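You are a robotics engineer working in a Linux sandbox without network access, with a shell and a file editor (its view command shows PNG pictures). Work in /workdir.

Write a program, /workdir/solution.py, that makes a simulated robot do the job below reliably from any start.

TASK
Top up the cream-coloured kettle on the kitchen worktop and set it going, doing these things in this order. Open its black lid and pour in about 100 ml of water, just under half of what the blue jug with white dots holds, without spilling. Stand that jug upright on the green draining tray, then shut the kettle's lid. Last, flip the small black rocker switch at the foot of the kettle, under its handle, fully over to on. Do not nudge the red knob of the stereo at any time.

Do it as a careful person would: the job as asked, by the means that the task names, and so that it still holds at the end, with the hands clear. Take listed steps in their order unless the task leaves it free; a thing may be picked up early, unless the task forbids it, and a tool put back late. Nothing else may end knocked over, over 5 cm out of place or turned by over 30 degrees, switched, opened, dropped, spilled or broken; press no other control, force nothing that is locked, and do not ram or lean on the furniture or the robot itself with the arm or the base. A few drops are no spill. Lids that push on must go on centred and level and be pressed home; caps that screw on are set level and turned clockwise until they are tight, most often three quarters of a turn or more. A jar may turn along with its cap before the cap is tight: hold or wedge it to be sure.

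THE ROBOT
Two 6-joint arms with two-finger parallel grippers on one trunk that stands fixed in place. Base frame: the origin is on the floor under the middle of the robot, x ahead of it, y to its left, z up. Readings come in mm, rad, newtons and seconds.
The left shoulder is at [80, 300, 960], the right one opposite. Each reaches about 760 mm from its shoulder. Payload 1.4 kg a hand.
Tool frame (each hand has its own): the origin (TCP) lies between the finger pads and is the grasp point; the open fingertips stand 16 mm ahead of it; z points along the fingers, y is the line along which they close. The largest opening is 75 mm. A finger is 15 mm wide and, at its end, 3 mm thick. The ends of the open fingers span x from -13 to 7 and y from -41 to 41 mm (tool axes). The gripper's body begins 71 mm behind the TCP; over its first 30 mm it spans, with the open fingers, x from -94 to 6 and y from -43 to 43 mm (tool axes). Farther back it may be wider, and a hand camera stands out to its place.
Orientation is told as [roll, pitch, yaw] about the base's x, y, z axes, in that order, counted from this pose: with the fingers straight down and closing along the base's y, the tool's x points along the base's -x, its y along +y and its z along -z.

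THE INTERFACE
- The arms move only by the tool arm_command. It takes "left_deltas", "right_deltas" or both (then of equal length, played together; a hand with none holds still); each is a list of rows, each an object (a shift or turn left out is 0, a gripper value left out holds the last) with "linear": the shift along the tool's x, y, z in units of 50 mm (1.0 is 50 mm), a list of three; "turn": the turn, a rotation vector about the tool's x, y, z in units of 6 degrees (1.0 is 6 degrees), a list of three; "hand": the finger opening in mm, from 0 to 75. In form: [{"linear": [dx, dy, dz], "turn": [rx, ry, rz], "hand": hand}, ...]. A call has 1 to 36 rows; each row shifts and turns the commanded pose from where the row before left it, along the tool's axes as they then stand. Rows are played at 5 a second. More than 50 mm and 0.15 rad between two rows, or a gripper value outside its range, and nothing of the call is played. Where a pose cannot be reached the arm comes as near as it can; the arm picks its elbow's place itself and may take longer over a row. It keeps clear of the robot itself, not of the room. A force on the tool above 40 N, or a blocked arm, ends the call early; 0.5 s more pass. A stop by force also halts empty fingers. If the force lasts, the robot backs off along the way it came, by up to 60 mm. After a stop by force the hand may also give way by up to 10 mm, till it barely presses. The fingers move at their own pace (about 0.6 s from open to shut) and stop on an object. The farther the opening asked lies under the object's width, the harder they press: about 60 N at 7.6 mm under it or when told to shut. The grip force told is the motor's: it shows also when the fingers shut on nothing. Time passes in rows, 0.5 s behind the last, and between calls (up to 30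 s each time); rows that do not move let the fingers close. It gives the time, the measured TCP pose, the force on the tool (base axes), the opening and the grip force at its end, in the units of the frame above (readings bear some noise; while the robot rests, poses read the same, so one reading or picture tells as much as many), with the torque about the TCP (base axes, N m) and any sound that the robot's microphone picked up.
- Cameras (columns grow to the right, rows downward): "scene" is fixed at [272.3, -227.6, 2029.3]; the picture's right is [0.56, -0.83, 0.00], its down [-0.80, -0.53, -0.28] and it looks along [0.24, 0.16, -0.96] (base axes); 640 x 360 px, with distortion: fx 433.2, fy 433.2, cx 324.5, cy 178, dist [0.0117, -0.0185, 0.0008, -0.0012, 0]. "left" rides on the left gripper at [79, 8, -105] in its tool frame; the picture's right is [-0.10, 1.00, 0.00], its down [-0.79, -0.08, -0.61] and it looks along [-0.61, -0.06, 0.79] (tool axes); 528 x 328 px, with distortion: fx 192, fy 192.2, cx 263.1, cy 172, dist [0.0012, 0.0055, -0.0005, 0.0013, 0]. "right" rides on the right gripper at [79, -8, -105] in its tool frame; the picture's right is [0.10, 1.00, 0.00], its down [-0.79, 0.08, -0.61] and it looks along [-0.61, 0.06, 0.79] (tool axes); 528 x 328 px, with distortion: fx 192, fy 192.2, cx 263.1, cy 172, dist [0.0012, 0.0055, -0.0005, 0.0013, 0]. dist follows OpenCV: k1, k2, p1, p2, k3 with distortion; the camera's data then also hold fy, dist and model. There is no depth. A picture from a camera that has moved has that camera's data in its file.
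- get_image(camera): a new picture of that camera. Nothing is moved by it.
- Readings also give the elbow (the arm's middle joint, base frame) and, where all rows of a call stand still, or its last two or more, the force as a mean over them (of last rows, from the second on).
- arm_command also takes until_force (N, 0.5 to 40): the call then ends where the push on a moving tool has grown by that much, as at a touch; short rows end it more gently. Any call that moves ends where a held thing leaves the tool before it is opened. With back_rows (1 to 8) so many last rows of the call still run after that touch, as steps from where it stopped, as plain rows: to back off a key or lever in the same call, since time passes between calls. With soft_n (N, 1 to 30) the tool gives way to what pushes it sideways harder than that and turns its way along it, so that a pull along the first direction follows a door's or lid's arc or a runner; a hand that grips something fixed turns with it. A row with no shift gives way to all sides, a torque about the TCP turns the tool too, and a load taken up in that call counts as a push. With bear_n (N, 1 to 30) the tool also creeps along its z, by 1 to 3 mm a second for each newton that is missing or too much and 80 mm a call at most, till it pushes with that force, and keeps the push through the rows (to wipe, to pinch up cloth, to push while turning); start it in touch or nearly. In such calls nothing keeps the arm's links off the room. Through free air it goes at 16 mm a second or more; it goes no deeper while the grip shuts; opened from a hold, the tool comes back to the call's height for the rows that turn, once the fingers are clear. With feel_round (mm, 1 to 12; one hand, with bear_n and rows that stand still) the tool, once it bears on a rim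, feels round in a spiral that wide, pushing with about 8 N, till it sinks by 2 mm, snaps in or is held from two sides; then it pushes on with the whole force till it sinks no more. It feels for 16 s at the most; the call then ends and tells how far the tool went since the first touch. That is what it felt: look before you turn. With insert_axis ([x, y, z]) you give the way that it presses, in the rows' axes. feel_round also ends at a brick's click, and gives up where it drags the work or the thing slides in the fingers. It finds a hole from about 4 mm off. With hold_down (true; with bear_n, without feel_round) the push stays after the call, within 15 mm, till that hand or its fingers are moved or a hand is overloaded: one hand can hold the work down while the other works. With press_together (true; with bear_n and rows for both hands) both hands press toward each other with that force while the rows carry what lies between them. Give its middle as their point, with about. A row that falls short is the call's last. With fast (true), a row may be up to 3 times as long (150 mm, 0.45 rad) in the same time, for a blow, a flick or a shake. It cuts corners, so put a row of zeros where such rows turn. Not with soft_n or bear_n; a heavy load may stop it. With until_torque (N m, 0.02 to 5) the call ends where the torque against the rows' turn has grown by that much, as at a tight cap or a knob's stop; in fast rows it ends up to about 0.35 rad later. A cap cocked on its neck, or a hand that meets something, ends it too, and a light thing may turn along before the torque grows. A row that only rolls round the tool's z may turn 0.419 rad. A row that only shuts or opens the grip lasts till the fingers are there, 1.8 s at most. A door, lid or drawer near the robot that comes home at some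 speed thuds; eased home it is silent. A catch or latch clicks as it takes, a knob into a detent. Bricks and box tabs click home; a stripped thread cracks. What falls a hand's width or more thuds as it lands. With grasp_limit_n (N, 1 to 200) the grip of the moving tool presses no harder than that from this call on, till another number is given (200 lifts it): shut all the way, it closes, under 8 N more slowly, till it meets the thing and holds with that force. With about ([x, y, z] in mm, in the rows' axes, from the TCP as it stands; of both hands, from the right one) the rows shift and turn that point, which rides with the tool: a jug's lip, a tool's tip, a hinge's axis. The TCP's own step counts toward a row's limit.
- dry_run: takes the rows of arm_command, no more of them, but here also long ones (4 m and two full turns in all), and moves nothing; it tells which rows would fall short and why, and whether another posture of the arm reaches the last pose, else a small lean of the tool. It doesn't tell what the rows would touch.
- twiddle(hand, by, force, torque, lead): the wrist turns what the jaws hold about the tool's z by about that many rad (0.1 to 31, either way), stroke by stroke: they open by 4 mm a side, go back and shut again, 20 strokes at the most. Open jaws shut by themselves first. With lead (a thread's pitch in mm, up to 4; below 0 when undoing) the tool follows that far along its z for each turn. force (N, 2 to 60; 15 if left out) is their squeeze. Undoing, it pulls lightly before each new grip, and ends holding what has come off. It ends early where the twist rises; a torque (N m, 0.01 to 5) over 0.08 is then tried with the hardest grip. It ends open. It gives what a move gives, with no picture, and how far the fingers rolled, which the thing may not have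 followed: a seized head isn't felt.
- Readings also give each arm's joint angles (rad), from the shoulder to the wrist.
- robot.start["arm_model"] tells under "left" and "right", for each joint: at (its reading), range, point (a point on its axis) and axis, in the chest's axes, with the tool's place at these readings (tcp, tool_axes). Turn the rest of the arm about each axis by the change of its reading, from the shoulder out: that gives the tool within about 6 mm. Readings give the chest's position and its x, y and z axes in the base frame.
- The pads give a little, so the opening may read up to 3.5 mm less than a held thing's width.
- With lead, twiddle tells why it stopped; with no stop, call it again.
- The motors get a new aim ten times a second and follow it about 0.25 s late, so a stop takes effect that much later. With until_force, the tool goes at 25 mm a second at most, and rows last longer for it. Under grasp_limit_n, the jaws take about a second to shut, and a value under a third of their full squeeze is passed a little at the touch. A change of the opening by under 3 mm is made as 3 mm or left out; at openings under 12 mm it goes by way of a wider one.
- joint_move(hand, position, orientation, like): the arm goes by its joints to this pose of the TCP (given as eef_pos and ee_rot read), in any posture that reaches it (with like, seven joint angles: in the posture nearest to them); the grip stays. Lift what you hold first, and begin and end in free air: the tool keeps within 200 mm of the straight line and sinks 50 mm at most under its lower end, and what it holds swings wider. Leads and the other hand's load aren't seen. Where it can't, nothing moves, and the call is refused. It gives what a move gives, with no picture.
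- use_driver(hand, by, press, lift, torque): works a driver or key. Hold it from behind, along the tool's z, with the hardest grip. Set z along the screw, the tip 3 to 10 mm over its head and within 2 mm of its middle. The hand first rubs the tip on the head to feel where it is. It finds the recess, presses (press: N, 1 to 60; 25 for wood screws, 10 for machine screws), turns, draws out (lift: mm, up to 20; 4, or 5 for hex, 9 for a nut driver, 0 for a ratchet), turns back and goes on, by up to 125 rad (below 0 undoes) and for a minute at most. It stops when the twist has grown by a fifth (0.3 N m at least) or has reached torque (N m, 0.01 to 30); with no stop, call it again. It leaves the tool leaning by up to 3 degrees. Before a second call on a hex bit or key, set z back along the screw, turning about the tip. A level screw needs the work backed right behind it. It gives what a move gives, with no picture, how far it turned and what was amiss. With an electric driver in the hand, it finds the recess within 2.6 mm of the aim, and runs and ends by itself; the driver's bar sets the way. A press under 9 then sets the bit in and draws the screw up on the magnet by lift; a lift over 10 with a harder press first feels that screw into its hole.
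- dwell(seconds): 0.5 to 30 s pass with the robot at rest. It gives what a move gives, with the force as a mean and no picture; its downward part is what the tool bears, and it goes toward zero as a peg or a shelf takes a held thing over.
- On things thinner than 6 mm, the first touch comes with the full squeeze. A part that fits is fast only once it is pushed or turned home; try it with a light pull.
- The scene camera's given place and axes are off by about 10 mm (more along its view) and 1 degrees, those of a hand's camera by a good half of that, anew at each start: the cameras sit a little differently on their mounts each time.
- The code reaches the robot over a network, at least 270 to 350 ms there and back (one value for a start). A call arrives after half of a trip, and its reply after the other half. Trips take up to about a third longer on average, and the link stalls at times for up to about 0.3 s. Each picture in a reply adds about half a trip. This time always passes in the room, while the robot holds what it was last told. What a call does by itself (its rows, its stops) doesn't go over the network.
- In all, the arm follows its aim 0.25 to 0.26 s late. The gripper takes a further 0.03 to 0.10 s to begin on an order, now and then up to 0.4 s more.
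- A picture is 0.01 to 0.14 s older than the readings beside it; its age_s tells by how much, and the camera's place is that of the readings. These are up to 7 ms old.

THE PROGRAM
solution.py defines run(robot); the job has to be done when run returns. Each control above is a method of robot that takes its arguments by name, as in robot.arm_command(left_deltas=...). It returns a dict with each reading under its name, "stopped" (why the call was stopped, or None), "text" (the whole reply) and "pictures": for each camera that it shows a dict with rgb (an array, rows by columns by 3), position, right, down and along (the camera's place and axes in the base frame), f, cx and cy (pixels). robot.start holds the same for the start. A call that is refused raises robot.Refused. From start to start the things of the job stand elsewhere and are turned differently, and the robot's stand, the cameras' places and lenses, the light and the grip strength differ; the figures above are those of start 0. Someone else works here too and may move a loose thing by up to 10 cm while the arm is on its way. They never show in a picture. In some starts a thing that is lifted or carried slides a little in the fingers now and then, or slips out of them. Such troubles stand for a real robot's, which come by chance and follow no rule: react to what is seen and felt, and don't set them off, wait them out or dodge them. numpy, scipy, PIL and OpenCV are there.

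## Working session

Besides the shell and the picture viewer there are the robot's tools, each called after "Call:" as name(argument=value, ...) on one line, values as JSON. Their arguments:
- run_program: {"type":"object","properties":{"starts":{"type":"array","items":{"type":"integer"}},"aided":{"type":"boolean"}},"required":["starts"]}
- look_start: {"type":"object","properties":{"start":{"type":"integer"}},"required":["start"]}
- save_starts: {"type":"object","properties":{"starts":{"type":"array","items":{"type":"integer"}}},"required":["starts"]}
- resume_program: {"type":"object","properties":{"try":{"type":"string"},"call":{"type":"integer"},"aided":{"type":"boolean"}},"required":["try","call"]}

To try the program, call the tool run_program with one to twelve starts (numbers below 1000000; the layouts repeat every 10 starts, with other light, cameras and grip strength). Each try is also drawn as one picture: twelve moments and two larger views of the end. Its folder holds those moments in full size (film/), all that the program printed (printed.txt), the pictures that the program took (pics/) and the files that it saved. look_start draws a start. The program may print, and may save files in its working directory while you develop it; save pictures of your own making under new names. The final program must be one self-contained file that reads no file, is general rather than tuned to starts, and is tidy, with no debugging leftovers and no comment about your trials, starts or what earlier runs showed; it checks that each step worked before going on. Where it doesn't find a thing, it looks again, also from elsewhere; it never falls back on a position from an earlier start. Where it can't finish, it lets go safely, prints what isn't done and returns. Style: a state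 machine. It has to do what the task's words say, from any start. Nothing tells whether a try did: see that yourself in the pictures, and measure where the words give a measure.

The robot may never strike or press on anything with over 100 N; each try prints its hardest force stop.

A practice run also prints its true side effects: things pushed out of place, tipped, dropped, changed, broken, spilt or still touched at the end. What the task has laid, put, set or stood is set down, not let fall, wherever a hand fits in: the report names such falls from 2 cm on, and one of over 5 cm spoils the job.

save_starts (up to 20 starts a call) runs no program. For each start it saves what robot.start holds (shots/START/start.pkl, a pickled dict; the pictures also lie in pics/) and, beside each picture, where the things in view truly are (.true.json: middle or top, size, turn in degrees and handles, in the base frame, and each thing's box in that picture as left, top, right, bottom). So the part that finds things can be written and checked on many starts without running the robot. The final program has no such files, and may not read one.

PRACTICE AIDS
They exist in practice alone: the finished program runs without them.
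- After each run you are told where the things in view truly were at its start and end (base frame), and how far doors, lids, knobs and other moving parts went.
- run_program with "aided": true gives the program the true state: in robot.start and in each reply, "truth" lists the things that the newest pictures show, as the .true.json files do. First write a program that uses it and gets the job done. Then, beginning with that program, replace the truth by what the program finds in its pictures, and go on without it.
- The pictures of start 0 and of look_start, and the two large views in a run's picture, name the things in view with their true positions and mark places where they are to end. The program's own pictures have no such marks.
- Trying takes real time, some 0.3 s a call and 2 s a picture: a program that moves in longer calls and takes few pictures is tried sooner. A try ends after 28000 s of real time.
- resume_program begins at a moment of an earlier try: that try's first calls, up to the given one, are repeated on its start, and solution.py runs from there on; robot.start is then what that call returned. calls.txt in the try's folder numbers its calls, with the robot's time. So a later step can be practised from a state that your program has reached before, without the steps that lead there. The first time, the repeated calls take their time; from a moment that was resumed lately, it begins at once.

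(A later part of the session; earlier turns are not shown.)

```bash
cd /workdir && cat src/g_*.py
```

```text
# ------------------------------------------------------------------ a hand at work

PARKED = {"left": Pose((320, 340, 1050), aim(0, 60)), "right": Pose((330, -370, 1050), aim(0, 60))}
LOOKOUTS = {"left": [Pose((370, 170, 1070), aim(0, 52)), Pose((370, 60, 1080), aim(5, 55)),
                     Pose((360, 280, 1090), aim(-20, 55))],
            "right": [Pose((400, -180, 1060), aim(10, 45)), Pose((400, -80, 1080), aim(0, 48)),
                      Pose((400, -340, 1060), aim(10, 48))]}


def backed(pose, distance):
    return pose @ Pose((0, 0, -distance))


def handle_hold(dip, depth, height, slant=0):
    """The tool on the jug's handle, in the jug's frame, with the TCP depth mm past the bar."""
    return Pose(vec(JUG_BAR, 0, height) + depth * heading(180 + slant), aim(180 + slant, dip))


# The pads are not quite parallel: the jug only stays level where they bear on both ends of the handle's bow.
CARRYING_HOLD, POURING_HOLD = handle_hold(37, 8, 58), handle_hold(14, 6, 46)
TRIAL_GRIP = 36


def jug_weight(ml):
    return 1.6 + 0.0098 * ml


class Hand(Arm):
    """An arm with the things' poses as it has seen them: each arm has small errors of its own."""

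    def __init__(self, robot, name):
        super().__init__(robot, name)
        self.kettle = self.jug = None
        self.hold = None        # the tool in the jug's frame when it was gripped
        self.held = None        # the jug in the tool's frame while it is carried
        self.trail = []         # the poses that the jug has been carried through

    def withdraw(self):
        """Let go of whatever stands between the fingers, back out and park."""
        if 4 < self.opening < 30:
            self.fingers(self.opening + 26)
        way = []
        if self.pose.p[0] > 420 or self.pose.p[2] < 1000:
            out = backed(self.pose, 70)
            way = [out, Pose((min(out.p[0], 420), out.p[1], max(out.p[2], 1020)), out.R)]
        self.move(*way, PARKED[self.name])

    def see_kettle(self, view, span=20, yaw_span=8):
        kettle, share = find_kettle(view, self.kettle, span, yaw_span)
        if share > 0.55:
            self.kettle = kettle
        return share > 0.55

    def see_jug(self, view, span=20, yaw_span=8):
        front_edge = self.kettle.p - [KETTLE_SETBACK, 0, 0]
        if view.camera.p[2] < front_edge[2] + 10:
            view.cover(grid([front_edge[0]], view.camera.p[1] + vec(-150, 150), front_edge[2] - vec(0, 80)))
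        jug, share = find_jug(view, self.jug, span, yaw_span)
        if share > 0.42:
            self.jug = jug
        return share > 0.42

    def face_jug(self, hold, opening):
        """Bring the open fingers round the jug's handle, having seen from close by that it is still there."""
        self.fingers(opening)
        before = self.jug
        self.reach(backed(self.jug @ hold, 52), within=4)
        view = self.look()
        self.see_kettle(view, 10)
        if not self.see_jug(view) or self.jug.gap(before)[0] > 20:
            raise Trouble("the jug is not where it was")
        self.reach(backed(self.jug @ hold, 28), within=3, speed=60)
        self.reach(self.jug @ hold, within=3, speed=35)

    def see_held_jug(self):
        """See how the jug sits in the fingers by now; gives the view."""
        if self.opening < 5:
            self.held, self.load = None, 0.0
            raise Trouble("the jug has left the fingers")
        view = self.look()
        jug, share = find_held_jug(view, self.pose @ self.held)
        if share > 0.3:
            self.held = self.pose.inv() @ jug
        return view

    def tool_for(self, jug):
        return jug @ self.held.inv()

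    def droop(self):
        return (self.hold @ self.held).tilt

    def pick_up(self, hold, height, ml):
        """Lift the jug by its handle. Each grip is first tried at part of its strength, just over the worktop."""
        for rise, force in ((0, TRIAL_GRIP), (-3, TRIAL_GRIP), (3, TRIAL_GRIP), (0, 200)):
            self.hold = hold.shifted(rise * UP)
            self.face_jug(self.hold, 40)
            if not 6 < self.fingers(0, force) < 18:
                raise Trouble("the jug's handle is not between the fingers")
            self.held, self.trail = self.hold.inv(), [self.jug.shifted(height * UP)]
            self.load, self.load_centre = jug_weight(ml), self.held(vec(8, 0, 35))
            self.move(self.tool_for(self.jug.shifted(32 * UP)), speed=30, rate=10)
            self.see_held_jug()
            if self.droop() < 7:
                self.fingers(0)
                self.move(self.tool_for(self.trail[0].shifted(10 * UP)), speed=40, rate=10)
                return
            self.held = self.hold.inv()
            self.lower(self.jug)
        raise Trouble("the jug tips in the fingers")

    def carry(self, *poses, speed=70, rate=15):
        for pose in poses:
            self.trail += [self.trail[-1].toward(pose, part) for part in (0.25, 0.5, 0.75, 1)]
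        self.move(*map(self.tool_for, poses), speed=speed, rate=rate)

    def lower(self, place):
        """Lower the jug till it sinks no farther, and let go of it."""
        self.move(self.tool_for(place.shifted(2 * UP)), speed=22, rate=10)
        for depth in (10, 22, 34):
            before = self.pose.p[2]
            self.move(self.tool_for(place.shifted(-depth * UP)), speed=22, rate=10)
            if before - self.pose.p[2] < 6:
                break
        else:
            raise Trouble("nothing bears the jug")
        place = place.shifted((self.pose.p[2] - self.tool_for(place).p[2]) * UP)
        self.load, self.trim = 0.0, np.zeros(6)
        self.move(self.tool_for(place.shifted(-2 * UP)), speed=25, rate=6)
        self.jug, self.held = place, None
        self.fingers(40)
        self.move(backed(self.pose, 55), speed=50)

    def put_down(self, place):
        """Stand the jug at a place. If it has tipped in the fingers, the place itself sets it upright again."""
        self.move(self.tool_for(place.shifted(35 * UP)), speed=50, rate=15)
        self.see_held_jug()
        if self.droop() > 10:
            self.held = self.hold.inv()
        else:
            self.settle(self.tool_for(place.shifted(30 * UP)), 6, 2)
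        self.lower(place)

    def take_back(self):
        """Carry the jug back the way it came and stand it where it was."""
        nearest = np.argmin([np.dot((self.pose @ self.held).gap(pose), (1, 2)) for pose in self.trail])
        self.trail = self.trail[:max(nearest, 1)]
        self.move(*map(self.tool_for, self.trail[::-1]), speed=80, rate=18)
        self.put_down(self.jug)

    def clear_out(self):
        """After a step that has failed: stand the jug down, if it is held, and get the hand out of the way."""
        self.start_afresh()
        if self.held is not None:
            self.see_held_jug()
            self.take_back()
        self.withdraw()


# ------------------------------------------------------------------ the job

STEPS = ["open the kettle's lid", "pour in the water", "stand the jug on the tray", "shut the lid",
         "switch the kettle on"]
MOST_TROUBLES = 8
WANTED_ML, SHORT_ML = 100.0, 12.0
CLINGING_ML = 15.0      # what surface tension holds back above the lip
TRAY_FLOOR = 7.0
POUR_AZIMUTH = 0.0
GAUGE_VIEWS = [Pose((54, -24, 149), aim(0, 40, 75)), Pose((25, -42, 150), aim(15, 40, 90)),
               Pose((42, -34, 156), aim(8, 42, 82))]


class Job:
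    """A state machine: each state is a method that does one step, checks it and names the next state."""

    def __init__(self, robot):
        self.robot = robot
        self.left, self.right = Hand(robot, "left"), Hand(robot, "right")
        self.tray = None                # as the right hand sees it
        self.steps_done = 0
        self.first_ml = self.now_ml = None
        self.pours, self.tilt_reached = 0, None

    # ---- the kettle, its lid and its switch

    def front_view(self, side):
        """The left hand stands before the kettle and sees all of it, the lid between the open fingers."""
        left = self.left
        left.move(Pose(left.kettle.p + [-185, side, 235], aim(-(side + 20) / 3.3, 46)))
        if left.opening < 70:
            left.fingers(75)
        view = left.look()
        if not left.see_kettle(view):
            raise Trouble("the kettle is not where it was")
        return view

    def angle_seen(self, pose_at, outline, angles):
        """The angle of the lid or the switch, from the first of some places that shows it clearly."""
        for side in (15, -45, 65):
            angle, share = find_angle(self.front_view(side), self.left.kettle, pose_at, outline, angles)
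            if share > 0.45:
                return angle
        raise Trouble("a part of the kettle is not seen")

    def lid_angle(self):
        return self.angle_seen(lid_pose, lid_outline, np.arange(-3, 88.0))

    def switch_angle(self):
        return self.angle_seen(switch_pose, switch_outline, np.arange(-4, 20.0))

    def knob_hold(self, angle):
        return self.left.kettle @ lid_pose(angle) @ Pose(KNOB + [0, -2, 1.5], aim(85, 10))

    def swing_lid(self, start, end):
        left, start = self.left, np.clip(start, 0, LID_OPEN)
        left.fingers(55)
        left.reach(backed(self.knob_hold(start), 130), backed(self.knob_hold(start), 65), within=4)
        if not left.see_kettle(left.look(), 12):
            raise Trouble("the kettle is not seen before its lid")
        left.reach(backed(self.knob_hold(start), 30), speed=60)
        left.reach(self.knob_hold(start), speed=40, within=2.5)
        if not 17 < left.fingers(0, 25) < 28:
            raise Trouble("the lid's knob is not between the fingers")
        left.move(*(self.knob_hold(angle) for angle in np.linspace(start, end, 12)[1:]), speed=40, rate=22)
        left.fingers(50)
        left.move(backed(self.knob_hold(end), 40), backed(self.knob_hold(end), 135), speed=80)

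    def over_switch(self, height):
        """The tool with its shut fingertips some mm above the switch's outer end."""
        tip = (self.left.kettle @ SWITCH)(vec(116, 0, 41 + height))
        return Pose(tip - aim(15, 45) @ vec(6, 0, 15), aim(15, 45))

    # ---- the jug

    def gap(self, tool, opening, back=70):
        """The right hand's clearance at a pose and on its way in."""
        points = np.vstack([backed(tool, b)(hand_points(opening)) for b in range(0, back + 1, 10)])
        kettle = self.right.kettle
        return min(clearance(points, kettle, self.tray), points[:, 2].min() - kettle.p[2])

    def station(self):
        """A free place at the front of the worktop, where a hand's camera can hang before the edge."""
        kettle = self.right.kettle
        places = [standing(*kettle.p + [-68, y, 0], 184) for y in range(-200, -139, 10)]
        return max(places, key=lambda place: clearance(
            np.vstack([place(JUG_POINTS), (place @ POURING_HOLD)(hand_points(40))]), kettle, self.tray))

    def pouring_pose(self, tilt):
        """The jug tipped toward the lid, low over the kettle. Water that creeps back along its wall falls in too."""
        way = heading(POUR_AZIMUTH - 90)
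        lip = self.left.kettle(vec(11, 3, KETTLE_RIM))
        jug = standing(*lip - JUG_LIP * way - JUG_HEIGHT * UP, POUR_AZIMUTH + 180)
        jug = jug.turned(about(np.cross(UP, way), tilt), lip)
        return jug.shifted((lip[2] + np.interp(tilt, (0, 35), (30, 18)) - jug(JUG_POINTS)[:, 2].min()) * UP)

    def tip(self, start, end, rate):
        left = self.left
        left.load = min(left.load, jug_weight(volume_kept(end)))
        left.carry(*map(self.pouring_pose, np.linspace(start, end, 7)[1:]), speed=50, rate=rate)

    def last_tilt(self):
        """The tilt that leaves the right amount in the jug; a top-up goes on from the tilt reached before."""
        missing = WANTED_ML - (self.first_ml - self.now_ml)
        if self.tilt_reached is None:
            return tilt_keeping(self.now_ml - missing - CLINGING_ML)
        return tilt_keeping(volume_kept(self.tilt_reached) - missing)

    # ---- the states

    def find_kettle(self):
        left = self.left
        for lookout in LOOKOUTS["left"]:
            left.move(lookout)
            view = left.look()
            left.kettle = spot_kettle(view)
            if left.see_kettle(view, 20, 45):
                return "open_lid" if self.steps_done < 3 else "shut_lid"
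        raise Trouble("the kettle is not seen")

    def open_lid(self):
        angle = self.lid_angle()
        if angle < 72:
            self.swing_lid(angle, LID_OPEN - 1)
            if self.lid_angle() < 72:
                raise Trouble("the lid is not open")
        self.steps_done = max(self.steps_done, 1)
        self.left.move(PARKED["left"])
        return "find_jug"

    def find_jug(self):
        right = self.right
        for lookout in LOOKOUTS["right"]:
            right.move(lookout)
            view = right.look()
            right.kettle, self.tray = self.left.kettle, TrayMap(view)
            if right.see_kettle(view, 35) and self.tray.area > 40000:
                right.jug = spot_jug(view, right.kettle.p[2])
                if right.see_jug(view, 30, 90):
                    return "approach_jug"
        raise Trouble("the jug or the tray is not seen")

    def approach_jug(self):
        """Look from nearer by, and choose what the jug needs next."""
        right = self.right
        before = right.jug
        right.move(Pose(right.jug.p + [-200, -50, 165], aim(14, 42)))
        if not right.see_jug(right.look(), 40, 50) or right.jug.gap(before)[0] > 55:
            raise Trouble("the jug is not where it was")
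        if self.gap(right.jug @ CARRYING_HOLD, 40) < 14:
            return "free_handle"
        return "fetch_jug" if self.steps_done < 2 else "stand_jug"

    def free_handle(self):
        """Where the hand has no room to grip the handle squarely, take it from the side and swing it out."""
        right = self.right
        holds = [handle_hold(dip, -3, height, slant) for dip in (28, 32, 36) for height in (58, 64)
                 for slant in (-45, -35, 25, 35, 45)]
        hold = max(holds, key=lambda h: self.gap(right.jug @ h, 32))
        right.face_jug(hold, 32)
        if not 6 < right.fingers(0, 6) < 26:
            raise Trouble("the jug's handle is not between the fingers")
        swung = right.jug @ standing(0, 0, 0, 28 * np.sign(-hold.R[1, 2]))
        goal = (right.jug @ hold).shifted(swung(vec(JUG_BAR, 0, 0)) - right.jug(vec(JUG_BAR, 0, 0)))
        right.trim = np.zeros(6)
        right.move(goal, speed=20)
        right.settle(goal, 4, 1)
        right.fingers(36)
        right.move(backed(right.pose, 55), speed=50)
        right.jug = swung
        if not right.see_jug(right.look(), 30, 35) or self.gap(right.jug @ CARRYING_HOLD, 40) < 5:
            raise Trouble("the jug's handle is not free")
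        return "fetch_jug" if self.steps_done < 2 else "stand_jug"

    def fetch_jug(self):
        right, station = self.right, self.station()
        distance, angle = right.jug.gap(station)
        if distance > 12 or angle > 8:
            right.pick_up(CARRYING_HOLD, 42, self.now_ml or 170)
            lifted = right.trail[0]
            lane = min(right.kettle.p[1] - 208, lifted.p[1])
            right.carry(standing(lifted.p[0] - 15, lane, lifted.p[2], lifted.yaw),
                        standing(station.p[0] + 20, lane, lifted.p[2], station.yaw), speed=60)
            right.put_down(station)
        return "gauge"

    def gauge(self):
        """Read the water's level in the jug, till two views agree."""
        right, levels, agreed = self.right, [], []
        before = Pose(right.jug.p + [-130, -10, 175], aim(10, 38))
        right.move(before)
        right.fingers(20)
        for stand in GAUGE_VIEWS:
            stand = stand.shifted(right.jug.p)
            right.reach(backed(stand, 70), stand, within=6)
            view = right.look()
            jug, share = jug_from_above(view, find_jug(view, right.jug, 30, 8)[0])
            level, step = water_level(view, jug)
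            right.move(backed(stand, 70))
            if share > 0.42 and step > 0.1:
                agreed = [(level + other) / 2 for other in levels if abs(level - other) < 2.5]
                levels.append(level)
            if agreed:
                break
        right.move(before)
        if not agreed:
            raise Trouble("the water's level in the jug is not seen")
        self.now_ml = volume_under(agreed[0] * UP, UP)
        self.first_ml = self.first_ml if self.pours else self.now_ml
        if self.first_ml - self.now_ml > WANTED_ML - SHORT_ML:
            self.steps_done = 2
            return "stand_jug"
        right.move(PARKED["right"])
        return "pour" if self.pours < 3 else "give_up"

    def pour(self):
        left = self.left
        left.jug = self.right.jug.shifted(left.kettle.p - self.right.kettle.p)
        before = Pose(left.jug.p + [-150, 0, 190], aim(0, 30))
        left.move(before)
        if not left.see_jug(left.look(), 30):
            raise Trouble("the jug is not where it was")
        left.pick_up(POURING_HOLD, 35, self.now_ml)
        left.carry(standing(*left.kettle.p + [-95, -170, 100], left.jug.yaw),
                   standing(*left.kettle.p + [-125, -90, 240], 182), standing(*left.kettle.p + [-115, 0, 265], 180),
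                   self.pouring_pose(0), speed=80)
        left.see_held_jug()
        left.settle(left.tool_for(self.pouring_pose(0)), 5)
        brim, last, way_here = tilt_keeping(self.now_ml) - 10, self.last_tilt(), list(left.trail)
        self.tip(0, brim, 12)
        left.see_kettle(left.see_held_jug(), 12)
        left.reach(left.tool_for(self.pouring_pose(brim)), within=4, speed=30, rate=8)
        self.pours, self.tilt_reached = self.pours + 1, None
        self.tip(brim, last, 6)
        left.see_held_jug()
        left.settle(left.tool_for(self.pouring_pose(last)), 3, 2)
        self.robot.dwell(seconds=2)
        left.see_held_jug()
        self.tilt_reached = (left.pose @ left.held).tilt
        self.tip(last, 0, 20)
        self.robot.dwell(seconds=1)
        left.trail = way_here
        left.take_back()
        left.move(before, PARKED["left"])
        return "gauge"

    def stand_jug(self):
        right = self.right
        right.pick_up(CARRYING_HOLD, 52, self.now_ml)
        spots = grid(np.arange(540, 681, 10), np.arange(-560, 200, 10), [right.kettle.p[2] + TRAY_FLOOR])
        merit = np.minimum(-self.tray.distance(spots), 95) - 0.05 * np.linalg.norm(spots - right.jug.p, axis=1)
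        place = standing(*spots[merit.argmax()], 180)
        right.carry(place.shifted(45 * UP))
        if not tray_lies_round(right.see_held_jug(), place):
            raise Trouble("the tray is not where it was")
        right.put_down(place)
        right.move(backed(right.pose, 60))
        view = right.look()
        if not (right.see_jug(view) and tray_lies_round(view, right.jug)):
            raise Trouble("the jug does not stand on the tray")
        self.steps_done = 3
        right.move(PARKED["right"])
        return "shut_lid"

    def shut_lid(self):
        angle = self.lid_angle()
        if angle > 3:
            self.swing_lid(angle, -1)
            if self.lid_angle() > 3:
                raise Trouble("the lid is not shut")
        self.steps_done = 4
        return "switch_on"

    def switch_on(self):
        left = self.left
        if self.switch_angle() < SWITCH_ON - 4:
            left.fingers(0, 10)
            left.reach(backed(self.over_switch(25), 60), self.over_switch(25), within=3, speed=100)
            left.see_kettle(left.look(), 12)
            left.reach(self.over_switch(8), speed=30)
            for depth in range(10, 41, 6):
                clicked = "click" in left.heard
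                left.move(self.over_switch(-depth), speed=15)
                if clicked:
                    break
            left.move(self.over_switch(25), backed(self.over_switch(25), 60), speed=50)
            if self.switch_angle() < SWITCH_ON - 4:
                raise Trouble("the switch is not on")
        self.steps_done = 5
        left.move(PARKED["left"])
        return "done"

    # ---- the machine

    def make_safe(self):
        """Stand the jug down and park both hands; tells whether they are rid of it."""
        for hand in (self.left, self.right):
            for _ in range(4):
                try:
                    hand.clear_out()
                    break
                except Trouble as trouble:
                    print(f"While clearing out: {trouble}.")
        return self.left.held is None and self.right.held is None

    def run(self):
        """After a trouble the hands clear out and all is looked for anew; what is done already is passed over."""
        state, troubles = "find_kettle", 0
        self.make_safe()
        while state not in ("done", "give_up"):
            try:
                state = getattr(self, state)()
            except Trouble as trouble:
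                print(f"In {state}: {trouble}.")
                troubles += 1
                state = "find_kettle" if self.make_safe() and troubles < MOST_TROUBLES else "give_up"
        print("Done." if state == "done" else f"Not done: {'; '.join(STEPS[self.steps_done:])}.")


def run(robot):
    Job(robot).run()
```

```bash
cd /workdir && cat harness.py dev.py x_hold.py
```

```text
# ---- development harness
import pickle as _pk, traceback as _tb, builtins as _bi, time as _time
np.set_printoptions(precision=1,suppress=True,linewidth=220)
_LOG=[];_T={};_NOW={'t':0,'state':'','n':0};_F=[]
def _p(*a): _F.append(' '.join(map(str,a)))
def print(*a):
    _p('PRINT',*a)
    if _NOW.setdefault('np',0)<8 or str(a[0]).startswith(('Done','Not done','EXC')):_bi.print(*[str(x)[:110] for x in a])
    _NOW['np']+=1
class _Spy:
    def __init__(s,r): s.r=r;s.start=r.start;s.Refused=r.Refused
    def _do(s,f,**k):
        r=getattr(s.r,f)(**k);_NOW['n']+=1
        if 't' in r:_NOW['t']=r['t']
        _T.update({t['name']:t for t in r.get('truth',[])});_NOW['r']=r
        ex=[l for l in r['text'].split('\n') if f in('arm_command','dwell') and l.strip() and not l.startswith(('left_','right_','chest','t:','stops so')) and 'joints allow' not in l]
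        if ex:_p('   TEXT',_NOW['n'],str(ex)[:300])
        return r
    def arm_command(s,**k): return s._do('arm_command',**k)
    def get_image(s,**k): return s._do('get_image',**k)
    def dwell(s,**k): return s._do('dwell',**k)
    def dry_run(s,**k): return s._do('dry_run',**k)
def _fmt(x):
    if isinstance(x,Pose): return f'P({x.p} yaw {x.yaw:.1f} tilt {x.tilt:.1f})'
    if isinstance(x,tuple): return '('+', '.join(map(_fmt,x))+')'
    if isinstance(x,(float,np.floating)): return f'{x:.2f}'
    return str(x)
def _truth(n):
    t=_T.get(n)
    if not t:return ''
    if 'now' in t:return f" TRUE {t['now']}"
    c=vec(*t['centre'])-(31.3 if n=='kettle' else 22.5)*heading(t['yaw']);return f" TRUE {c[:2]} z {t['foot_top_z'][0]} yaw {t['yaw']} tilt {t['tilt']}"
def _trace(n,tn=None):
    f=globals()[n]
    def g(*a,**k):
        r=f(*a,**k);_p('  ',n,_fmt(r),_truth(tn(a) if callable(tn) else tn))
        if isinstance(a[0],View): _LOG[-1]['calls'].append((n,r,[getattr(x,"__name__",x) for x in a[1:]]))
        return r
    globals()[n]=g
_trace('find_kettle','kettle');_trace('find_jug','coffee bean jug');_trace('find_held_jug','coffee bean jug');_trace('water_level');_trace('jug_from_above')
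_trace('find_angle',lambda a:'kettle lid' if a[2] is lid_pose else 'kettle switch')
_look=Arm.look
def _l(s):
    v=_look(s);_p(f"  look{len(_LOG)} {s.name} #{_NOW['n']} t={_NOW['t']} at",s.pose.p,'offs',np.degrees(s.offsets),'open',s.opening)
    _snap();_LOG.append(dict(state=_NOW['state'],cam=s.name,pic=_NOW['r']['pictures'][s.name],camera=(v.camera.p,v.camera.R),tool=(s.pose.p,s.pose.R),opening=s.opening,T=dict(_T),calls=[],t=_NOW['t'],n=_NOW['n']));return v
Arm.look=_l
_move=Arm.move
def _m(s,*g,**k):
    r=_move(s,*g,**k)
    _p(f"    move {s.name[0]} #{_NOW['n']}",g[-1].p,'err',s.pose.p-g[-1].p,np.degrees(rotvec_of(s.pose.R@g[-1].R.T)),'trim',s.trim[:3],'lag %.0f'%s.command.gap(s.read)[0],'F',_NOW['r'][s.name+'_ft_force']);return r
Arm.move=_m
_fing=Arm.fingers
def _f(s,*a):
    r=_fing(s,*a)
    if a[0]==0:_p('   shut',r,_NOW['r'][s.name+'_gripper_force'])
    return r
Arm.fingers=_f
def _st(n):
    f=getattr(Job,n)
    def g(s):
        _p(f"== {n} #{_NOW['n']} t={_NOW['t']}");_NOW['state']=n;_snap()
        try:r=f(s)
        except Trouble as e: _p('   TROUBLE',e);raise
        if n=='gauge':_p('   ML',_fmt((s.first_ml,s.now_ml)))
        return r
    setattr(Job,n,g)
for _n in STATES_TRACED:_st(_n)
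def _plain(x):
    if isinstance(x,Pose):return ('P',x.p.copy(),x.R.copy())
    if isinstance(x,(tuple,list)):return type(x)(map(_plain,x))
    if isinstance(x,np.ndarray):return x.copy()
    if isinstance(x,dict):return {k:_plain(v) for k,v in x.items()}
    if type(x).__name__ in('Hand','Job','Kinematics','TrayMap'):return ('O',type(x).__name__,{k:_plain(v) for k,v in vars(x).items() if k!='robot'})
    return x
def _unplain(x,robot):
    if isinstance(x,tuple) and len(x)==3 and isinstance(x[0],str):
        if x[0]=='P':return Pose(x[1],x[2])
        if x[0]=='O':
            o=object.__new__(globals()[x[1]]);o.__dict__.update(_unplain(x[2],robot));o.robot=robot;return o
    if isinstance(x,(tuple,list)):return type(x)(_unplain(y,robot) for y in x)
    if isinstance(x,dict):return {k:_unplain(v,robot) for k,v in x.items()}
    return x
_SN={};_J=[]
def _snap():
    if _J:_SN[_NOW['n']]=_plain(_J[0])
_ji=Job.__init__
def _i(s,r):_ji(s,r);_J.append(s)
Job.__init__=_i
_run=run
def run(robot):
    try:
        if 'SNAP' in globals():
            import base64,zlib
            _NOW['n']=SNAP_N;_NOW['r']=robot.start;_J.append(_unplain(_pk.loads(zlib.decompress(base64.b64decode(SNAP))),_Spy(robot)));resumed(_J[0])
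        else:_run(_Spy(robot))
    except Exception:_p(_tb.format_exc());print('EXC',_tb.format_exc().strip().split('\n')[-1])
    _p('calls',_NOW['n'],'t',_NOW['t'],'cpu',_time.process_time())
    for e in _LOG:e['calls']=_plain(e['calls'])
    _pk.dump(_LOG,open('log.pkl','wb'));_pk.dump(_SN,open('snap.pkl','wb'));open('log.txt','w').write('\n'.join(_F)+'\n')
import glob,pickle,json
for f in sorted(glob.glob('/workdir/src/[a-f]_*.py')): exec(compile(open(f).read(),f,'exec'))
np.set_printoptions(precision=2,suppress=True,linewidth=200)
def start_of(s):
    d=pickle.load(open(f'shots/{s}/start.pkl','rb'));T={}
    for c in ('scene','left','right'):
        for t in json.load(open(f'shots/{s}/pics/000_{c}.true.json'))['things']: T[t['name']]=t
    return d,T
def read_pose(r,h): return Pose(r[h+'_eef_pos'],Rotation.from_euler('xyz',r[h+'_ee_rot']).as_matrix()@TOOL_DOWN)
def draw(view,rows,z=3,size=None,gamma=.65,centre=None,flip=True,col=(0,255,255),extra=None):
    px=view.project(rows[:,:3]);ok=(rows[:,10]>0);sh=view.shows(px)
    inb=ok&(px[:,0]>0)&(px[:,0]<view.width)&(px[:,1]>0)&(px[:,1]<view.height)
    w,h=size or (210,160)
    c=np.array(centre) if centre is not None else ((px[inb].min(0)+px[inb].max(0))/2 if inb.any() else np.array([264,164]))
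    x0,y0=(c-[w/2,h/2]).round().astype(int)
    im=cv2.copyMakeBorder(view.rgb[...,::-1],400,400,400,400,0)[y0+400:y0+400+h,x0+400:x0+400+w]
    im=cv2.resize((255*(im/255.)**gamma).astype(np.uint8),(int(w*z),int(h*z)),interpolation=cv2.INTER_CUBIC)
    for u,s in zip(px[ok],sh[ok]):
        cv2.circle(im,tuple((((u-[x0,y0]+.5)*z-.5)*8).round().astype(int)),10,col if s else (0,0,255),-1,cv2.LINE_AA,3)
    if extra is not None:
        for u in extra: cv2.circle(im,tuple((((u-[x0,y0]+.5)*z-.5)*8).round().astype(int)),10,(255,0,255),-1,cv2.LINE_AA,3)
    return np.ascontiguousarray(im[::-1,::-1]) if flip else im
def tile(ims,cols=3,out='pics/z.png'):
    ims=list(ims)
    while len(ims)%cols: ims.append(ims[0]*0)
    cv2.imwrite(out,np.vstack([np.hstack(ims[i:i+cols]) for i in range(0,len(ims),cols)]))
def label(im,t): cv2.putText(im,str(t),(4,14),0,.45,(0,0,0),3);cv2.putText(im,str(t),(4,14),0,.45,(255,255,255),1);return im
_M={}
def mounts(s):
    if s not in _M:
        d,T=start_of(s);_M[s]={}
        for h in('left','right'):
            v=View(d['pictures'][h]);v.camera=nom=read_pose(d,h).inv()@v.camera
            _M[s][h]=(nom,calibrate_mount(v,d[h+'_opening'])[0])
    return _M[s]
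def views(run,cams=('left','right')):
    out=[]
    for f in sorted(glob.glob(f'runs/{run:03d}_*/log.pkl')):
      s=int(f.split('start')[1].split('/')[0]);run_flex={}
      for rec in pickle.load(open(f,'rb')):
        n,c,r=rec[:3];st=rec[3] if len(rec)>3 else {}
        if c not in cams:continue
        v=View(r['pictures'][c]);v.cam=c;v.T={t['name']:t for t in r.get('truth',[])};v.state=st;v.s=s;v.run=run;v.name=n
        if c!='scene':
            nom,true=mounts(s)[c];tool=v.camera@nom.inv();v.read=tool;v.camera=tool@true
            for P in hand_hulls(st.get(c+'_opening',75)):v.cover(tool(P))
            f0=run_flex.get(c);g=tool@flex_pose(np.zeros(3) if f0 is None else f0);v.camera=g@true
            Q,sd=room_tilt(v,g.R,vec(2,2,4) if f0 is None else vec(1.5,1.5,1.5));v.sd=sd;v.flex=rotvec_of(tool.R.T@Q@g.R)
            run_flex[c]=v.flex if f0 is None else .7*f0+.3*v.flex
            v.tool=tool@flex_pose(v.flex);v.camera=v.tool@true
        out.append(v)
    return out
def unplain(x):
    if isinstance(x,tuple) and len(x)==3 and isinstance(x[0],str) and x[0]=='P': return Pose(x[1],x[2])
    if isinstance(x,(tuple,list)): return type(x)(map(unplain,x))
    return x
def logs(pat):
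    out=[]
    for f in sorted(glob.glob(f'runs/{pat}/log.pkl')):
        for i,e in enumerate(pickle.load(open(f,'rb'))):
            v=View(e['pic']);v.camera=Pose(*e['camera']);v.tool=Pose(*e['tool']);v.opening=e['opening'];v.T=e['T'];v.state=e['state'];v.cam=e['cam']
            for h in hand_hulls(v.opening): v.cover(v.tool(h))
            v.calls=unplain(e['calls']);v.name=f.split('/')[1]+f':{i}';v.i=i;v.e=e;out.append(v)
    return out
def called(v,n):
    r=[c[1] for c in v.calls if c[0]==n];return r[-1] if r else None
def resumed(job):
    left=job.left
    left.jug = job.right.jug.shifted(left.kettle.p - job.right.kettle.p)
    before = Pose(left.jug.p + [-150, 0, 190], aim(0, 30))
    left.move(before);left.see_jug(left.look(),30)
    def tr():
        t=_T['coffee bean jug'];return t['tilt']
    for h in HOLDS:
        hold=handle_hold(*h)
        try:
            left.face_jug(hold,40)
            o=left.fingers(0);at=left.pose;cmd=left.trim.copy()
            v=left.look();j,sh=find_held_jug(v,left.pose@hold.inv());rel=j.inv()@left.pose
            left.load,left.load_centre=jug_weight(166),hold.inv()(vec(8,0,35))
            left.move(at.shifted(32*UP),at.shifted(24*UP),speed=40)
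            left.look();out=[tr()]
            for f in (35,20,10):
                if tr()>9:break
                left.fingers(0,f);left.look();out.append(tr())
            _p('RES',h,'open',o,'tool in jug',rel.p,out)
            left.move(at,speed=25);left.load=0;left.trim=np.zeros(6);left.move(at.shifted(-2*UP),speed=20)
            left.fingers(40);left.move(backed(left.pose,55),speed=60)
            left.see_jug(left.look(),30);left.jug=standing(*left.jug.p,left.jug.yaw)
        except Trouble as e:
            _p('RES',h,'TROUBLE',e);left.start_afresh();left.fingers(40);left.move(backed(left.pose,55),speed=60)
```

```bash
cd /workdir && ./sm.sh 024; ls runs | tail -8; d=$(ls -d runs/024*start8); awk '/== fetch_jug/{c++} c==1' $d/log.txt | head -50 | cut -c1-220
```

```text
-- runs/024_start3

 find_kettle#2 open_lid#4 A-3.00/0.54=-0.0 g22.3 A84.00/0.74=82.0 find_jug#21 j0.75 approach_jug#23 j0.81 free_handle#25 j0.64 g13.0 j0.72 fetch_jug#36 j0.78 g11.2 h6/10/0.70 g11.2 h18/21/0.77 
 gauge#58 j0.24 a0.22 w51.71/0.21 j0.48 a0.70 w56.70/0.16 j0.74 a0.73 w57.30/0.18 ML (164.54, 164.54) 
 pour#71 j0.19 TROUBLE the jug is not where it was 
 find_kettle#76 open_lid#78 A84.00/0.73=82.0 find_jug#81 j0.75 approach_jug#83 j0.84 fetch_jug#85 j0.79 g11.2 h1/3/0.64 g11.2 h1/3/0.75 
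 gauge#106 j0.73 a0.71 w56.37/0.29 j0.65 a0.68 w54.97/0.25 ML (159.74, 159.74) 
 pour#117 j0.80 j0.77 g11.2 h3/2/0.70 g10.8 h0/1/0.80 h39/39/0.76 h77/77/0.70 h76/76/0.72 h4/4/0.70 
 gauge#157 j0.63 a0.62 w23.95/0.56 j0.67 a0.66 w24.36/0.44 ML (159.74, 55.25) 
 stand_jug#166 j0.79 g11.2 h1/0/0.82 g11.2 h1/2/0.88 h1/3/0.92 j0.90 shut_lid#192 A83.00/0.66=81.9 g23.0 A-2.00/0.55=-0.0 switch_on#213 A-2.00/0.92=0.0 g0.0 A13.00/0.78=14.0 calls 232 t 507.8 cpu 31.496317385
-- runs/024_start6

 find_kettle#2 open_lid#4 A-2.00/0.58=-0.0 g22.9 A82.00/0.61=82.0 find_jug#20 j0.68!y6 approach_jug#22 j0.83 fetch_jug#24 j0.77 g11.0 h2/1/0.80 g10.8 h0/1/0.92 
 gauge#46 j0.66 a0.65 w55.55/0.30 j0.73 a0.73 w56.01/0.28 ML (161.34, 161.34) 
 pour#56 j0.79 j0.81 g11.0 h1/1/0.73 g10.8 h4/1/0.66 h38/38/0.68 h74/75/0.68 h76/76/0.69 h0/4/0.74 
 gauge#95 j0.63 a0.62 w22.99/0.55 j0.73 a0.73 w24.30/0.52 ML (161.34, 53.58) 
 stand_jug#104 j0.78 g11.0 h1/1/0.84 g10.8 h1/1/0.88 h0/3/0.90 j0.89 shut_lid#129 A82.00/0.59=81.8 g23.2 A-1.00/0.56=-0.0 switch_on#149 A-1.00/0.73=0.0 g0.0 A13.00/0.57=14.0 calls 165 t 371.1 cpu 18.600891888
-- runs/024_start7

 find_kettle#2 open_lid#4 A-1.00/0.61=-0.0 g20.5 A81.00/0.69=82.0 find_jug#20 j0.56 approach_jug#22 j0.72 free_handle#24 j0.57 g12.8 j0.71 fetch_jug#37 j0.75 g10.9 h0/1/0.82 g10.9 h1/0/0.86 
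 gauge#58 j0.67 a0.67 w55.57/0.24 j0.70 a0.73 w56.52/0.22 ML (161.34, 161.34) 
 pour#68 j0.83 j0.73 g11.2 h5/2/0.67 g11.2 h1/4/0.59 h38/38/0.66 h76/75/0.68 h75/75/0.73 h1/1/0.75 
 gauge#106 j0.65 a0.66 w24.77/0.41 j0.74 a0.75 w26.30/0.44 ML (161.34, 60.25) 
 stand_jug#115 j0.77 g10.9 h0/1/0.81 g10.9 h2/1/0.92 h1/2/0.93 j0.89 shut_lid#141 A82.00/0.65=81.9 g22.4 A-2.00/0.63=-0.0 switch_on#158 A-1.00/0.92=0.0 g0.0 A14.00/0.77=14.0 calls 174 t 380.9 cpu 20.198097249
-- runs/024_start8

 find_kettle#2 open_lid#4 A-1.00/0.50=-0.0 g23.2 A83.00/0.66=82.0 find_jug#20 j0.49 approach_jug#22 j0.73 free_handle#24 j0.63 g12.9 j0.65 fetch_jug#37 j0.71 g11.4 h1/1/0.80 g11.4 h24/34/0.52 
 gauge#57 j0.12!y7 a0.17 w18.12/0.01 j0.76 a0.77 w56.70/0.11 j0.12!y5 a0.13 w20.29/0.01 TROUBLE the water's level in the jug is not seen 
 find_kettle#72 open_lid#74 A83.00/0.64=82.0 find_jug#77 k0.64 j0.57 approach_jug#79 j0.72 fetch_jug#81 j0.81 g11.0 h13/12/0.82 j0.83 g11.0 h1/2/0.83 g11.0 h1/1/0.93 
 gauge#119 j0.70 a0.72 w55.68/0.27 j0.71 a0.70 w55.95/0.24 ML (161.34, 161.34) 
 pour#131 j0.83 j0.65 g10.6 h1/0/0.69 g10.6 h2/1/0.74 h38/38/0.82 h76/76/0.83 h76/76/0.81 h0/2/0.77 
 gauge#169 j0.66 a0.64 w23.91/0.51 j0.69 a0.70 w24.45/0.44 ML (161.34, 55.25) 
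 stand_jug#179 j0.68 g11.0 h1/1/0.72 g10.6 h1/2/0.90 h1/4/0.94 j0.90 shut_lid#204 A83.00/0.64=81.8 g23.2 A-1.00/0.61=-0.0 switch_on#222 A-1.00/0.83=0.0 g0.0 A13.00/0.66=14.0 calls 238 t 511.3 cpu 29.432542973
023_start0
023_start10
023_start11
023_start2
024_start3
024_start6
024_start7
024_start8
== fetch_jug #37 t=78.5
    move r #39 [616.7 -10.2 919.9] err [ 1.  -5.3  6.6] [ 0.1 -0.6 -0.9] trim [-0.4 -3.7  3.5] lag 4 F [-7.3, -2.6, -1.8]
    move r #40 [616.7 -10.2 919.9] err [ 1.  -2.1  3.9] [ 0.1 -0.1 -0.2] trim [-1.2  0.6 -1.8] lag 7 F [-6.1, -2.5, -0.4]
    move r #41 [616.7 -10.2 919.9] err [ 0.1 -0.3  3.6] [-0.1 -0.3  0.1] trim [-2.   2.3 -4.8] lag 9 F [-0.5, 0.7, 0.9]
  look8 right #42 t=86.1 at [617.7 -10.2 923.5] offs [ 2.   3.9 -5.1  5.4  5.1  0.9] open 39.9
   find_kettle (P([607.5 230.8 828. ] yaw -90.0 tilt 0.0), 0.89)  TRUE [609.  219.3] z 846.0 yaw -90.0 tilt 0
   find_jug (P([685.1  69.4 828.1] yaw -133.0 tilt 0.0), 0.71)  TRUE [691.6  63.2] z 830.0 yaw -134.0 tilt 0
    move r #43 [624.1   4.  903. ] err [-0.7  1.1  2.1] [-0.  -0.3  1.2] trim [-1.9  2.2 -4.5] lag 7 F [-5.2, -3.0, 1.2]
    move r #44 [639.4  20.4 886.1] err [0.  0.7 1.8] [ 0.1 -0.4  1.1] trim [-1.7  2.  -4.2] lag 6 F [-9.8, -4.3, -0.4]
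   shut 11.4 33.3
    move r #46 [639.4  20.4 918.1] err [1.5 0.9 3.8] [ 0.3 -0.7  0.4] trim [-1.6  1.8 -3.8] lag 33 F [5.1, 2.1, -1.7]
  look9 right #47 t=98.3 at [641.8  21.4 920.8] offs [ 2.   4.  -5.2  5.5  5.   0.8] open 11.4
   find_held_jug (P([686.7  70.  859.9] yaw -132.3 tilt 0.6), 0.80)  TRUE [693.1  63.7] z 861.0 yaw -132.0 tilt 1
   shut 11.4 33.1
    move r #49 [640.1  20.8 941. ] err [ 2.1  2.1 10.4] [ 0.4 -1.5  0.4] trim [-1.5  1.7 -3.6] lag 27 F [-9.8, -4.9, -4.7]
    move r #50 [495.6  18.  931. ] err [ 4.2  1.1 -3.4] [ 0.2 -0.   0.2] trim [-0.2  0.2 -0.4] lag 33 F [8.8, 6.5, -2.5]
    move r #51 [475.6  52.8 924.5] err [ 4.4 -0.1  8.7] [ 1.  -1.4 -0.2] trim [-0.1  0.2 -0.3] lag 22 F [-4.4, -6.5, -3.7]
  look10 right #52 t=110.0 at [482.   50.9 931.8] offs [ 1.7  4.3 -5.6  6.   5.1  0.7] open 11.0
   find_held_jug (P([506.9  52.8 851.8] yaw -176.4 tilt 23.7), 0.52)  TRUE [529.4  43. ] z 828.0 yaw -175.0 tilt 34
    move r #53 [474.8  52.9 888.7] err [16.2  7.2 41.4] [ 3.7 -5.5 -1.4] trim [-0.1  0.1 -0.3] lag 15 F [-1.3, -2.3, 3.7]
    move r #54 [474.8  52.9 876.7] err [19.5  9.4 52.1] [ 4.8 -7.2 -2. ] trim [-0.1  0.1 -0.2] lag 26 F [-1.8, -0.7, 5.8]
    move r #55 [474.8  52.9 926.8] err [3.9 3.3 0.2] [ 0.9 -1.1 -0.4] trim [0. 0. 0.] lag 5 F [-3.3, -2.6, -2.0]
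    move r #57 [431.5  50.5 957.1] err [ 2.1  1.5 -5.8] [-0.3  0.2  0.2] trim [0. 0. 0.] lag 6 F [-0.9, -0.7, -1.6]
== gauge #57 t=122.1
    move r #58 [ 411.6   47.6 1045.8] err [  2.9  -0.6 -10.1] [-0.8  0.1 -0.7] trim [0. 0. 0.] lag 11 F [0.4, 1.1, -3.3]
    move r #60 [ 595.6   33.6 1019.8] err [-2.4 -0.3  4. ] [ 0.2 -0.3 -0.2] trim [0. 0. 0.] lag 5 F [-9.7, -4.4, -3.1]
  look11 right #61 t=129.8 at [ 593.5   33.7 1022.9] offs [ 1.5  4.3 -5.6  6.   4.6  0.5] open 20.1
   find_jug (P([566.9  42.3 853.3] yaw -167.6 tilt 0.0), 0.12)  TRUE [520.4  47. ] z 830.0 yaw -175.0 tilt 0
   jug_from_above (P([568.6  40.6 850.4] yaw -167.0 tilt 1.0), 0.17) 
   water_level (18.12, 0.01) 
    move r #62 [ 542.    33.6 1064.7] err [ 3.6  2.8 -6.5] [-0.1  0.4  0.2] trim [0. 0. 0.] lag 8 F [5.5, 3.6, 1.9]
    move r #63 [ 566.6   15.6 1020.8] err [-2.3  0.1  0.8] [-0.3  0.3 -0.4] trim [0. 0. 0.] lag 2 F [-1.3, -1.5, 0.2]
  look12 right #64 t=135.5 at [ 564.    16.5 1020.9] offs [ 1.4  4.3 -5.6  5.9  4.2  0.2] open 20.1
   find_jug (P([522.9  51.8 830.2] yaw -174.3 tilt 0.0), 0.76)  TRUE [520.4  47. ] z 830.0 yaw -175.0 tilt 0
   jug_from_above (P([522.6  51.9 830. ] yaw -174.4 tilt 0.5), 0.77) 
   water_level (56.70, 0.11) 
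    move r #65 [ 514.8    1.7 1065.7] err [ 3.8  1.6 -4. ] [-0.2 -0.   0.3] trim [0. 0. 0.] lag 5 F [8.1, 4.8, 2.8]
    move r #66 [ 583.6   23.6 1026.8] err [-2.4  0.2  2.5] [ 0.1 -0.1 -0.4] trim [0. 0. 0.] lag 3 F [-7.6, -5.2, -3.6]
  look13 right #67 t=140.5 at [ 581.5   24.1 1028.1] offs [ 1.2  4.4 -5.8  6.1  4.   0.3] open 20.1
   find_jug (P([566.3  40.2 853.5] yaw -169.8 tilt 0.0), 0.12)  TRUE [520.4  47. ] z 830.0 yaw -175.0 tilt 0
   jug_from_above (P([568.3  38.7 851.4] yaw -169.8 tilt 0.8), 0.13) 
   water_level (20.29, 0.01) 
    move r #68 [ 532.1   16.4 1073.6] err [ 4.   3.2 -6.3] [-0.   0.3  0.2] trim [0. 0. 0.] lag 8 F [8.5, 5.1, 3.1]
    move r #69 [ 411.6   47.6 1045.8] err [ 2.2  1.4 -5.5] [-0.   0.4 -0.3] trim [0. 0. 0.] lag 6 F [0.0, -2.1, -1.5]
   TROUBLE the water's level in the jug is not seen
PRINT In gauge: the water's level in the jug is not seen.
    move l #70 [ 320.  340. 1050.] err [-0.8  0.9 -0.8] [0.1 0.1 0.1] trim [0. 0. 0.] lag 1 F [0.9, -1.1, -0.9]
    move r #72 [ 330. -370. 1050.] err [-1.  -1.1  1.9] [ 0. -1. -0.] trim [0. 0. 0.] lag 2 F [-2.0, 1.9, -1.5]
== find_kettle #72 t=154.4
    move l #73 [ 370.  170. 1070.] err [-4.2  1.3 -0. ] [-0.6  0.5 -0.3] trim [0. 0. 0.] lag 4 F [0.8, 0.8, 0.4]
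```

```bash
cd /workdir && cat t30.py; cat runs/024*start8/printed.txt; ls runs/024*start8; grep -n "" runs/024*start8/calls.txt | sed -n 28,60p | cut -c1-200
```

```text
from dev import *
import re
from scipy.optimize import differential_evolution
D=[]
for s,Fm in((0,60),(10,60),(11,60),(2,59)):
    for l in open(f'runs/023_start{s}/log.txt'):
        m=re.match(r'RES \((\d+), (\d+), (\d+)\) open (\S+) tool in jug \[(.*?)\] (\S+) \[(.*)\]',l)
        if not m:continue
        dip,dep,h,o=map(float,m.groups()[:4]);p=np.array(m[5].split(),float);out=list(map(int,m[7].split(',')))
        r,z=(p[0],p[2]) if out[0]<4 else (75-dep-1.5,h)
        r,z=.5*(r+75-dep-1.5),.5*(z+h)
        n=sum(t<=3 for t in out);F=[130,60,36,22,13,7]
        D.append((dip,r,z,o,F[n+1],F[n],dep,h))
for dip,dep,h,o,n in((3,13,57,11.2,0),(3,20,57,10.8,0),(3,13,47,10.5,2),(3,20,47,10.1,0),(3,2,50,11.5,0),(3,20,72,11.2,1),(12,18,68,11.2,1)):
    F=[130,60,35,20,13];D.append((dip,75-dep,h,o,F[n+1],F[n],dep,h))
D=np.array(D)
from scipy.interpolate import splprep,splev
def model(P,dip,r,z,full=False):
    a,b,s,x0,x1,k,r0,mu,rho,dr,dz,tap,zt,pw=P
    H=CL+[dr,dz]
    c,sn=np.cos(np.radians(dip))[:,None],np.sin(np.radians(dip))[:,None]
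    dR,dZ=H[:,0]-r[:,None],H[:,1]-z[:,None]
    zt_=-c*dR-sn*dZ;xt=sn*dR-c*dZ
    out=np.sqrt(np.maximum((x0-s*(15-zt_)-xt)/np.hypot(1,s),0)**2+np.maximum(xt-x1,0)**2+np.maximum(zt_-zt,0)**2)
    rad=r0+tap*(H[:,1]-50)/25
    hgt=np.sqrt(np.maximum(rad**2-out**2,0))-10*(out>rad)+a*np.minimum(zt_,zt)+b*np.clip(xt,-40,6)
    res=[]
    for F in (60,30):
        lo,hi=hgt.max(1)-6,hgt.max(1)
        for _ in range(14):
            g=(lo+hi)/2;f=k*np.maximum(hgt-g[:,None],0)**pw;more=f.sum(1)>F;lo=np.where(more,g,lo);hi=np.where(more,hi,g)
        f=f/f.sum(1,keepdims=True).clip(1e-9);cen=f@H
        arm=(f*np.sqrt(((H[None]-cen[:,None])**2).sum(2)+rho**2)).sum(1)
        res.append((2*g,3.2*(cen[:,0]-8)/(2*mu*arm+1e-6)))
    return res[0][0],res[1][1]
tck,u=splprep(JUG_HANDLE[:,[0,2]].T,s=1);CL=np.array(splev(np.linspace(0,1,60),tck)).T
def cost(P):
    o,F=model(P,*D[:,:3].T);e=np.maximum(np.log(D[:,4]/F),0)+np.maximum(np.log(F/D[:,5]),0)
    return np.sum(np.log1p(((o-D[:,3])/.2)**2))+np.sum(np.log1p((e/.15)**2))
B=[(0,.1),(-.05,.05),(0,1),(-16,-3),(0,9),(2,100),(5,8),(.1,1.5),(0,8),(-4,4),(-4,4),(-.6,.6),(8,18),(.5,1.5)]
for seed in range(2):
    R=differential_evolution(cost,B,seed=seed,maxiter=150,popsize=12,tol=1e-3,polish=False);print(R.fun,R.x)
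    o,F=model(R.x,*D[:,:3].T);print('open rms',np.std(o-D[:,3]),'in class',np.mean((F>D[:,4]*.9)&(F<D[:,5]*1.1)))
    for dip in(14,38):
        print('dip',dip,'depth',np.arange(-4,21,3))
        for h in range(71,30,-4):
            dep=np.arange(-4,21,3.);print(h,model(R.x,dep*0+dip,75-dep,dep*0+h)[1].round())
In gauge: the water's level in the jug is not seen.
Done.
calls.txt
film
film.png
log.pkl
log.txt
pics
printed.txt
snap.pkl
solution.py
28:28 61.3 s arm_command
29:29 62.7 s arm_command
30:30 64.2 s arm_command
31:31 66.5 s arm_command
32:32 69.6 s arm_command
33:33 72.9 s arm_command
34:34 74.4 s arm_command
35:35 75.9 s arm_command
36:36 78.5 s arm_command
37:37 78.9 s get_image
38:38 81.6 s arm_command
39:39 83.1 s arm_command
40:40 84.6 s arm_command
41:41 86.1 s arm_command
42:42 86.5 s get_image
43:43 89.2 s arm_command
44:44 91.5 s arm_command
45:45 94.5 s arm_command
46:46 98.3 s arm_command
47:47 98.8 s get_image
48:48 100.5 s arm_command
49:49 102.4 s arm_command
50:50 107.7 s arm_command
51:51 110.0 s arm_command
52:52 110.3 s get_image
53:53 113.6 s arm_command
54:54 115.5 s arm_command
55:55 118.0 s arm_command
56:56 119.5 s arm_command
57:57 122.1 s arm_command
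58:58 124.2 s arm_command
59:59 125.7 s arm_command
60:60 129.8 s arm_command
```

```bash
cd /workdir && for d in runs/024*; do echo $d; grep -E "shut [0-9]" $d/log.txt | tr -s ' \n' ' '; echo; done; for d in runs/023*; do echo $d; grep -E "shut [0-9]" $d/log.txt | tr -s ' \n' ' '| cut -c1-700; echo; done
```

```text
runs/024_start3
 shut 22.3 23.5 shut 13.0 6.6 shut 11.2 36.9 shut 11.2 59.9 shut 11.2 27.8 shut 11.2 60.1 shut 11.2 29.0 shut 10.8 59.8 shut 11.2 35.8 shut 11.2 59.8 shut 23.0 21.2 shut 0.0 0.0 
runs/024_start6
 shut 22.9 20.4 shut 11.0 35.7 shut 10.8 59.1 shut 11.0 34.8 shut 10.8 59.2 shut 11.0 30.1 shut 10.8 59.7 shut 23.2 21.8 shut 0.0 0.2 
runs/024_start7
 shut 20.5 22.6 shut 12.8 7.0 shut 10.9 30.5 shut 10.9 51.7 shut 11.2 35.4 shut 11.2 35.2 shut 10.9 34.3 shut 10.9 34.3 shut 22.4 24.1 shut 0.0 0.0 
runs/024_start8
 shut 23.2 24.4 shut 12.9 5.1 shut 11.4 33.3 shut 11.4 33.1 shut 11.0 33.5 shut 11.0 30.4 shut 11.0 51.5 shut 10.6 30.3 shut 10.6 50.9 shut 11.0 31.1 shut 10.6 50.7 shut 23.2 24.5 shut 0.0 0.0 
runs/023_start0
 shut 13.3 7.8 shut 10.8 60.0 shut 9.1 60.2 shut 10.5 60.3 shut 11.2 59.7 shut 10.1 59.6 shut 11.5 60.5 shut 9.4 60.0 shut 11.2 60.0 shut 11.2 60.6 shut 10.8 59.8 shut 10.8 59.6 shut 10.8 59.9 shut 9.8 59.7 

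runs/023_start10
 shut 14.1 4.1 shut 10.8 60.2 shut 11.6 59.9 shut 11.2 60.5 shut 10.8 60.6 shut 11.3 60.2 shut 10.8 59.8 shut 10.8 59.6 shut 11.6 60.6 shut 11.3 59.7 shut 11.8 60.2 shut 11.2 60.0 shut 9.9 60.3 shut 9.9 60.3 

runs/023_start11
 shut 13.7 8.5 shut 10.7 60.1 shut 9.6 59.7 shut 11.5 59.4 shut 10.2 59.8 shut 11.2 59.9 shut 10.2 59.6 shut 10.3 59.4 shut 10.9 60.1 shut 11.1 59.7 shut 11.7 59.8 shut 11.2 59.6 shut 11.2 60.4 shut 11.2 60.1 

runs/023_start2
 shut 12.9 5.2 shut 11.1 58.4 shut 10.0 59.2 shut 11.2 59.1 shut 10.5 59.0 shut 11.4 59.0 shut 10.4 58.8 shut 9.4 59.2 shut 11.4 59.8 shut 10.2 58.6 shut 11.1 59.1 shut 11.2 59.1 shut 11.2 58.9 shut 9.5 59.1 
```

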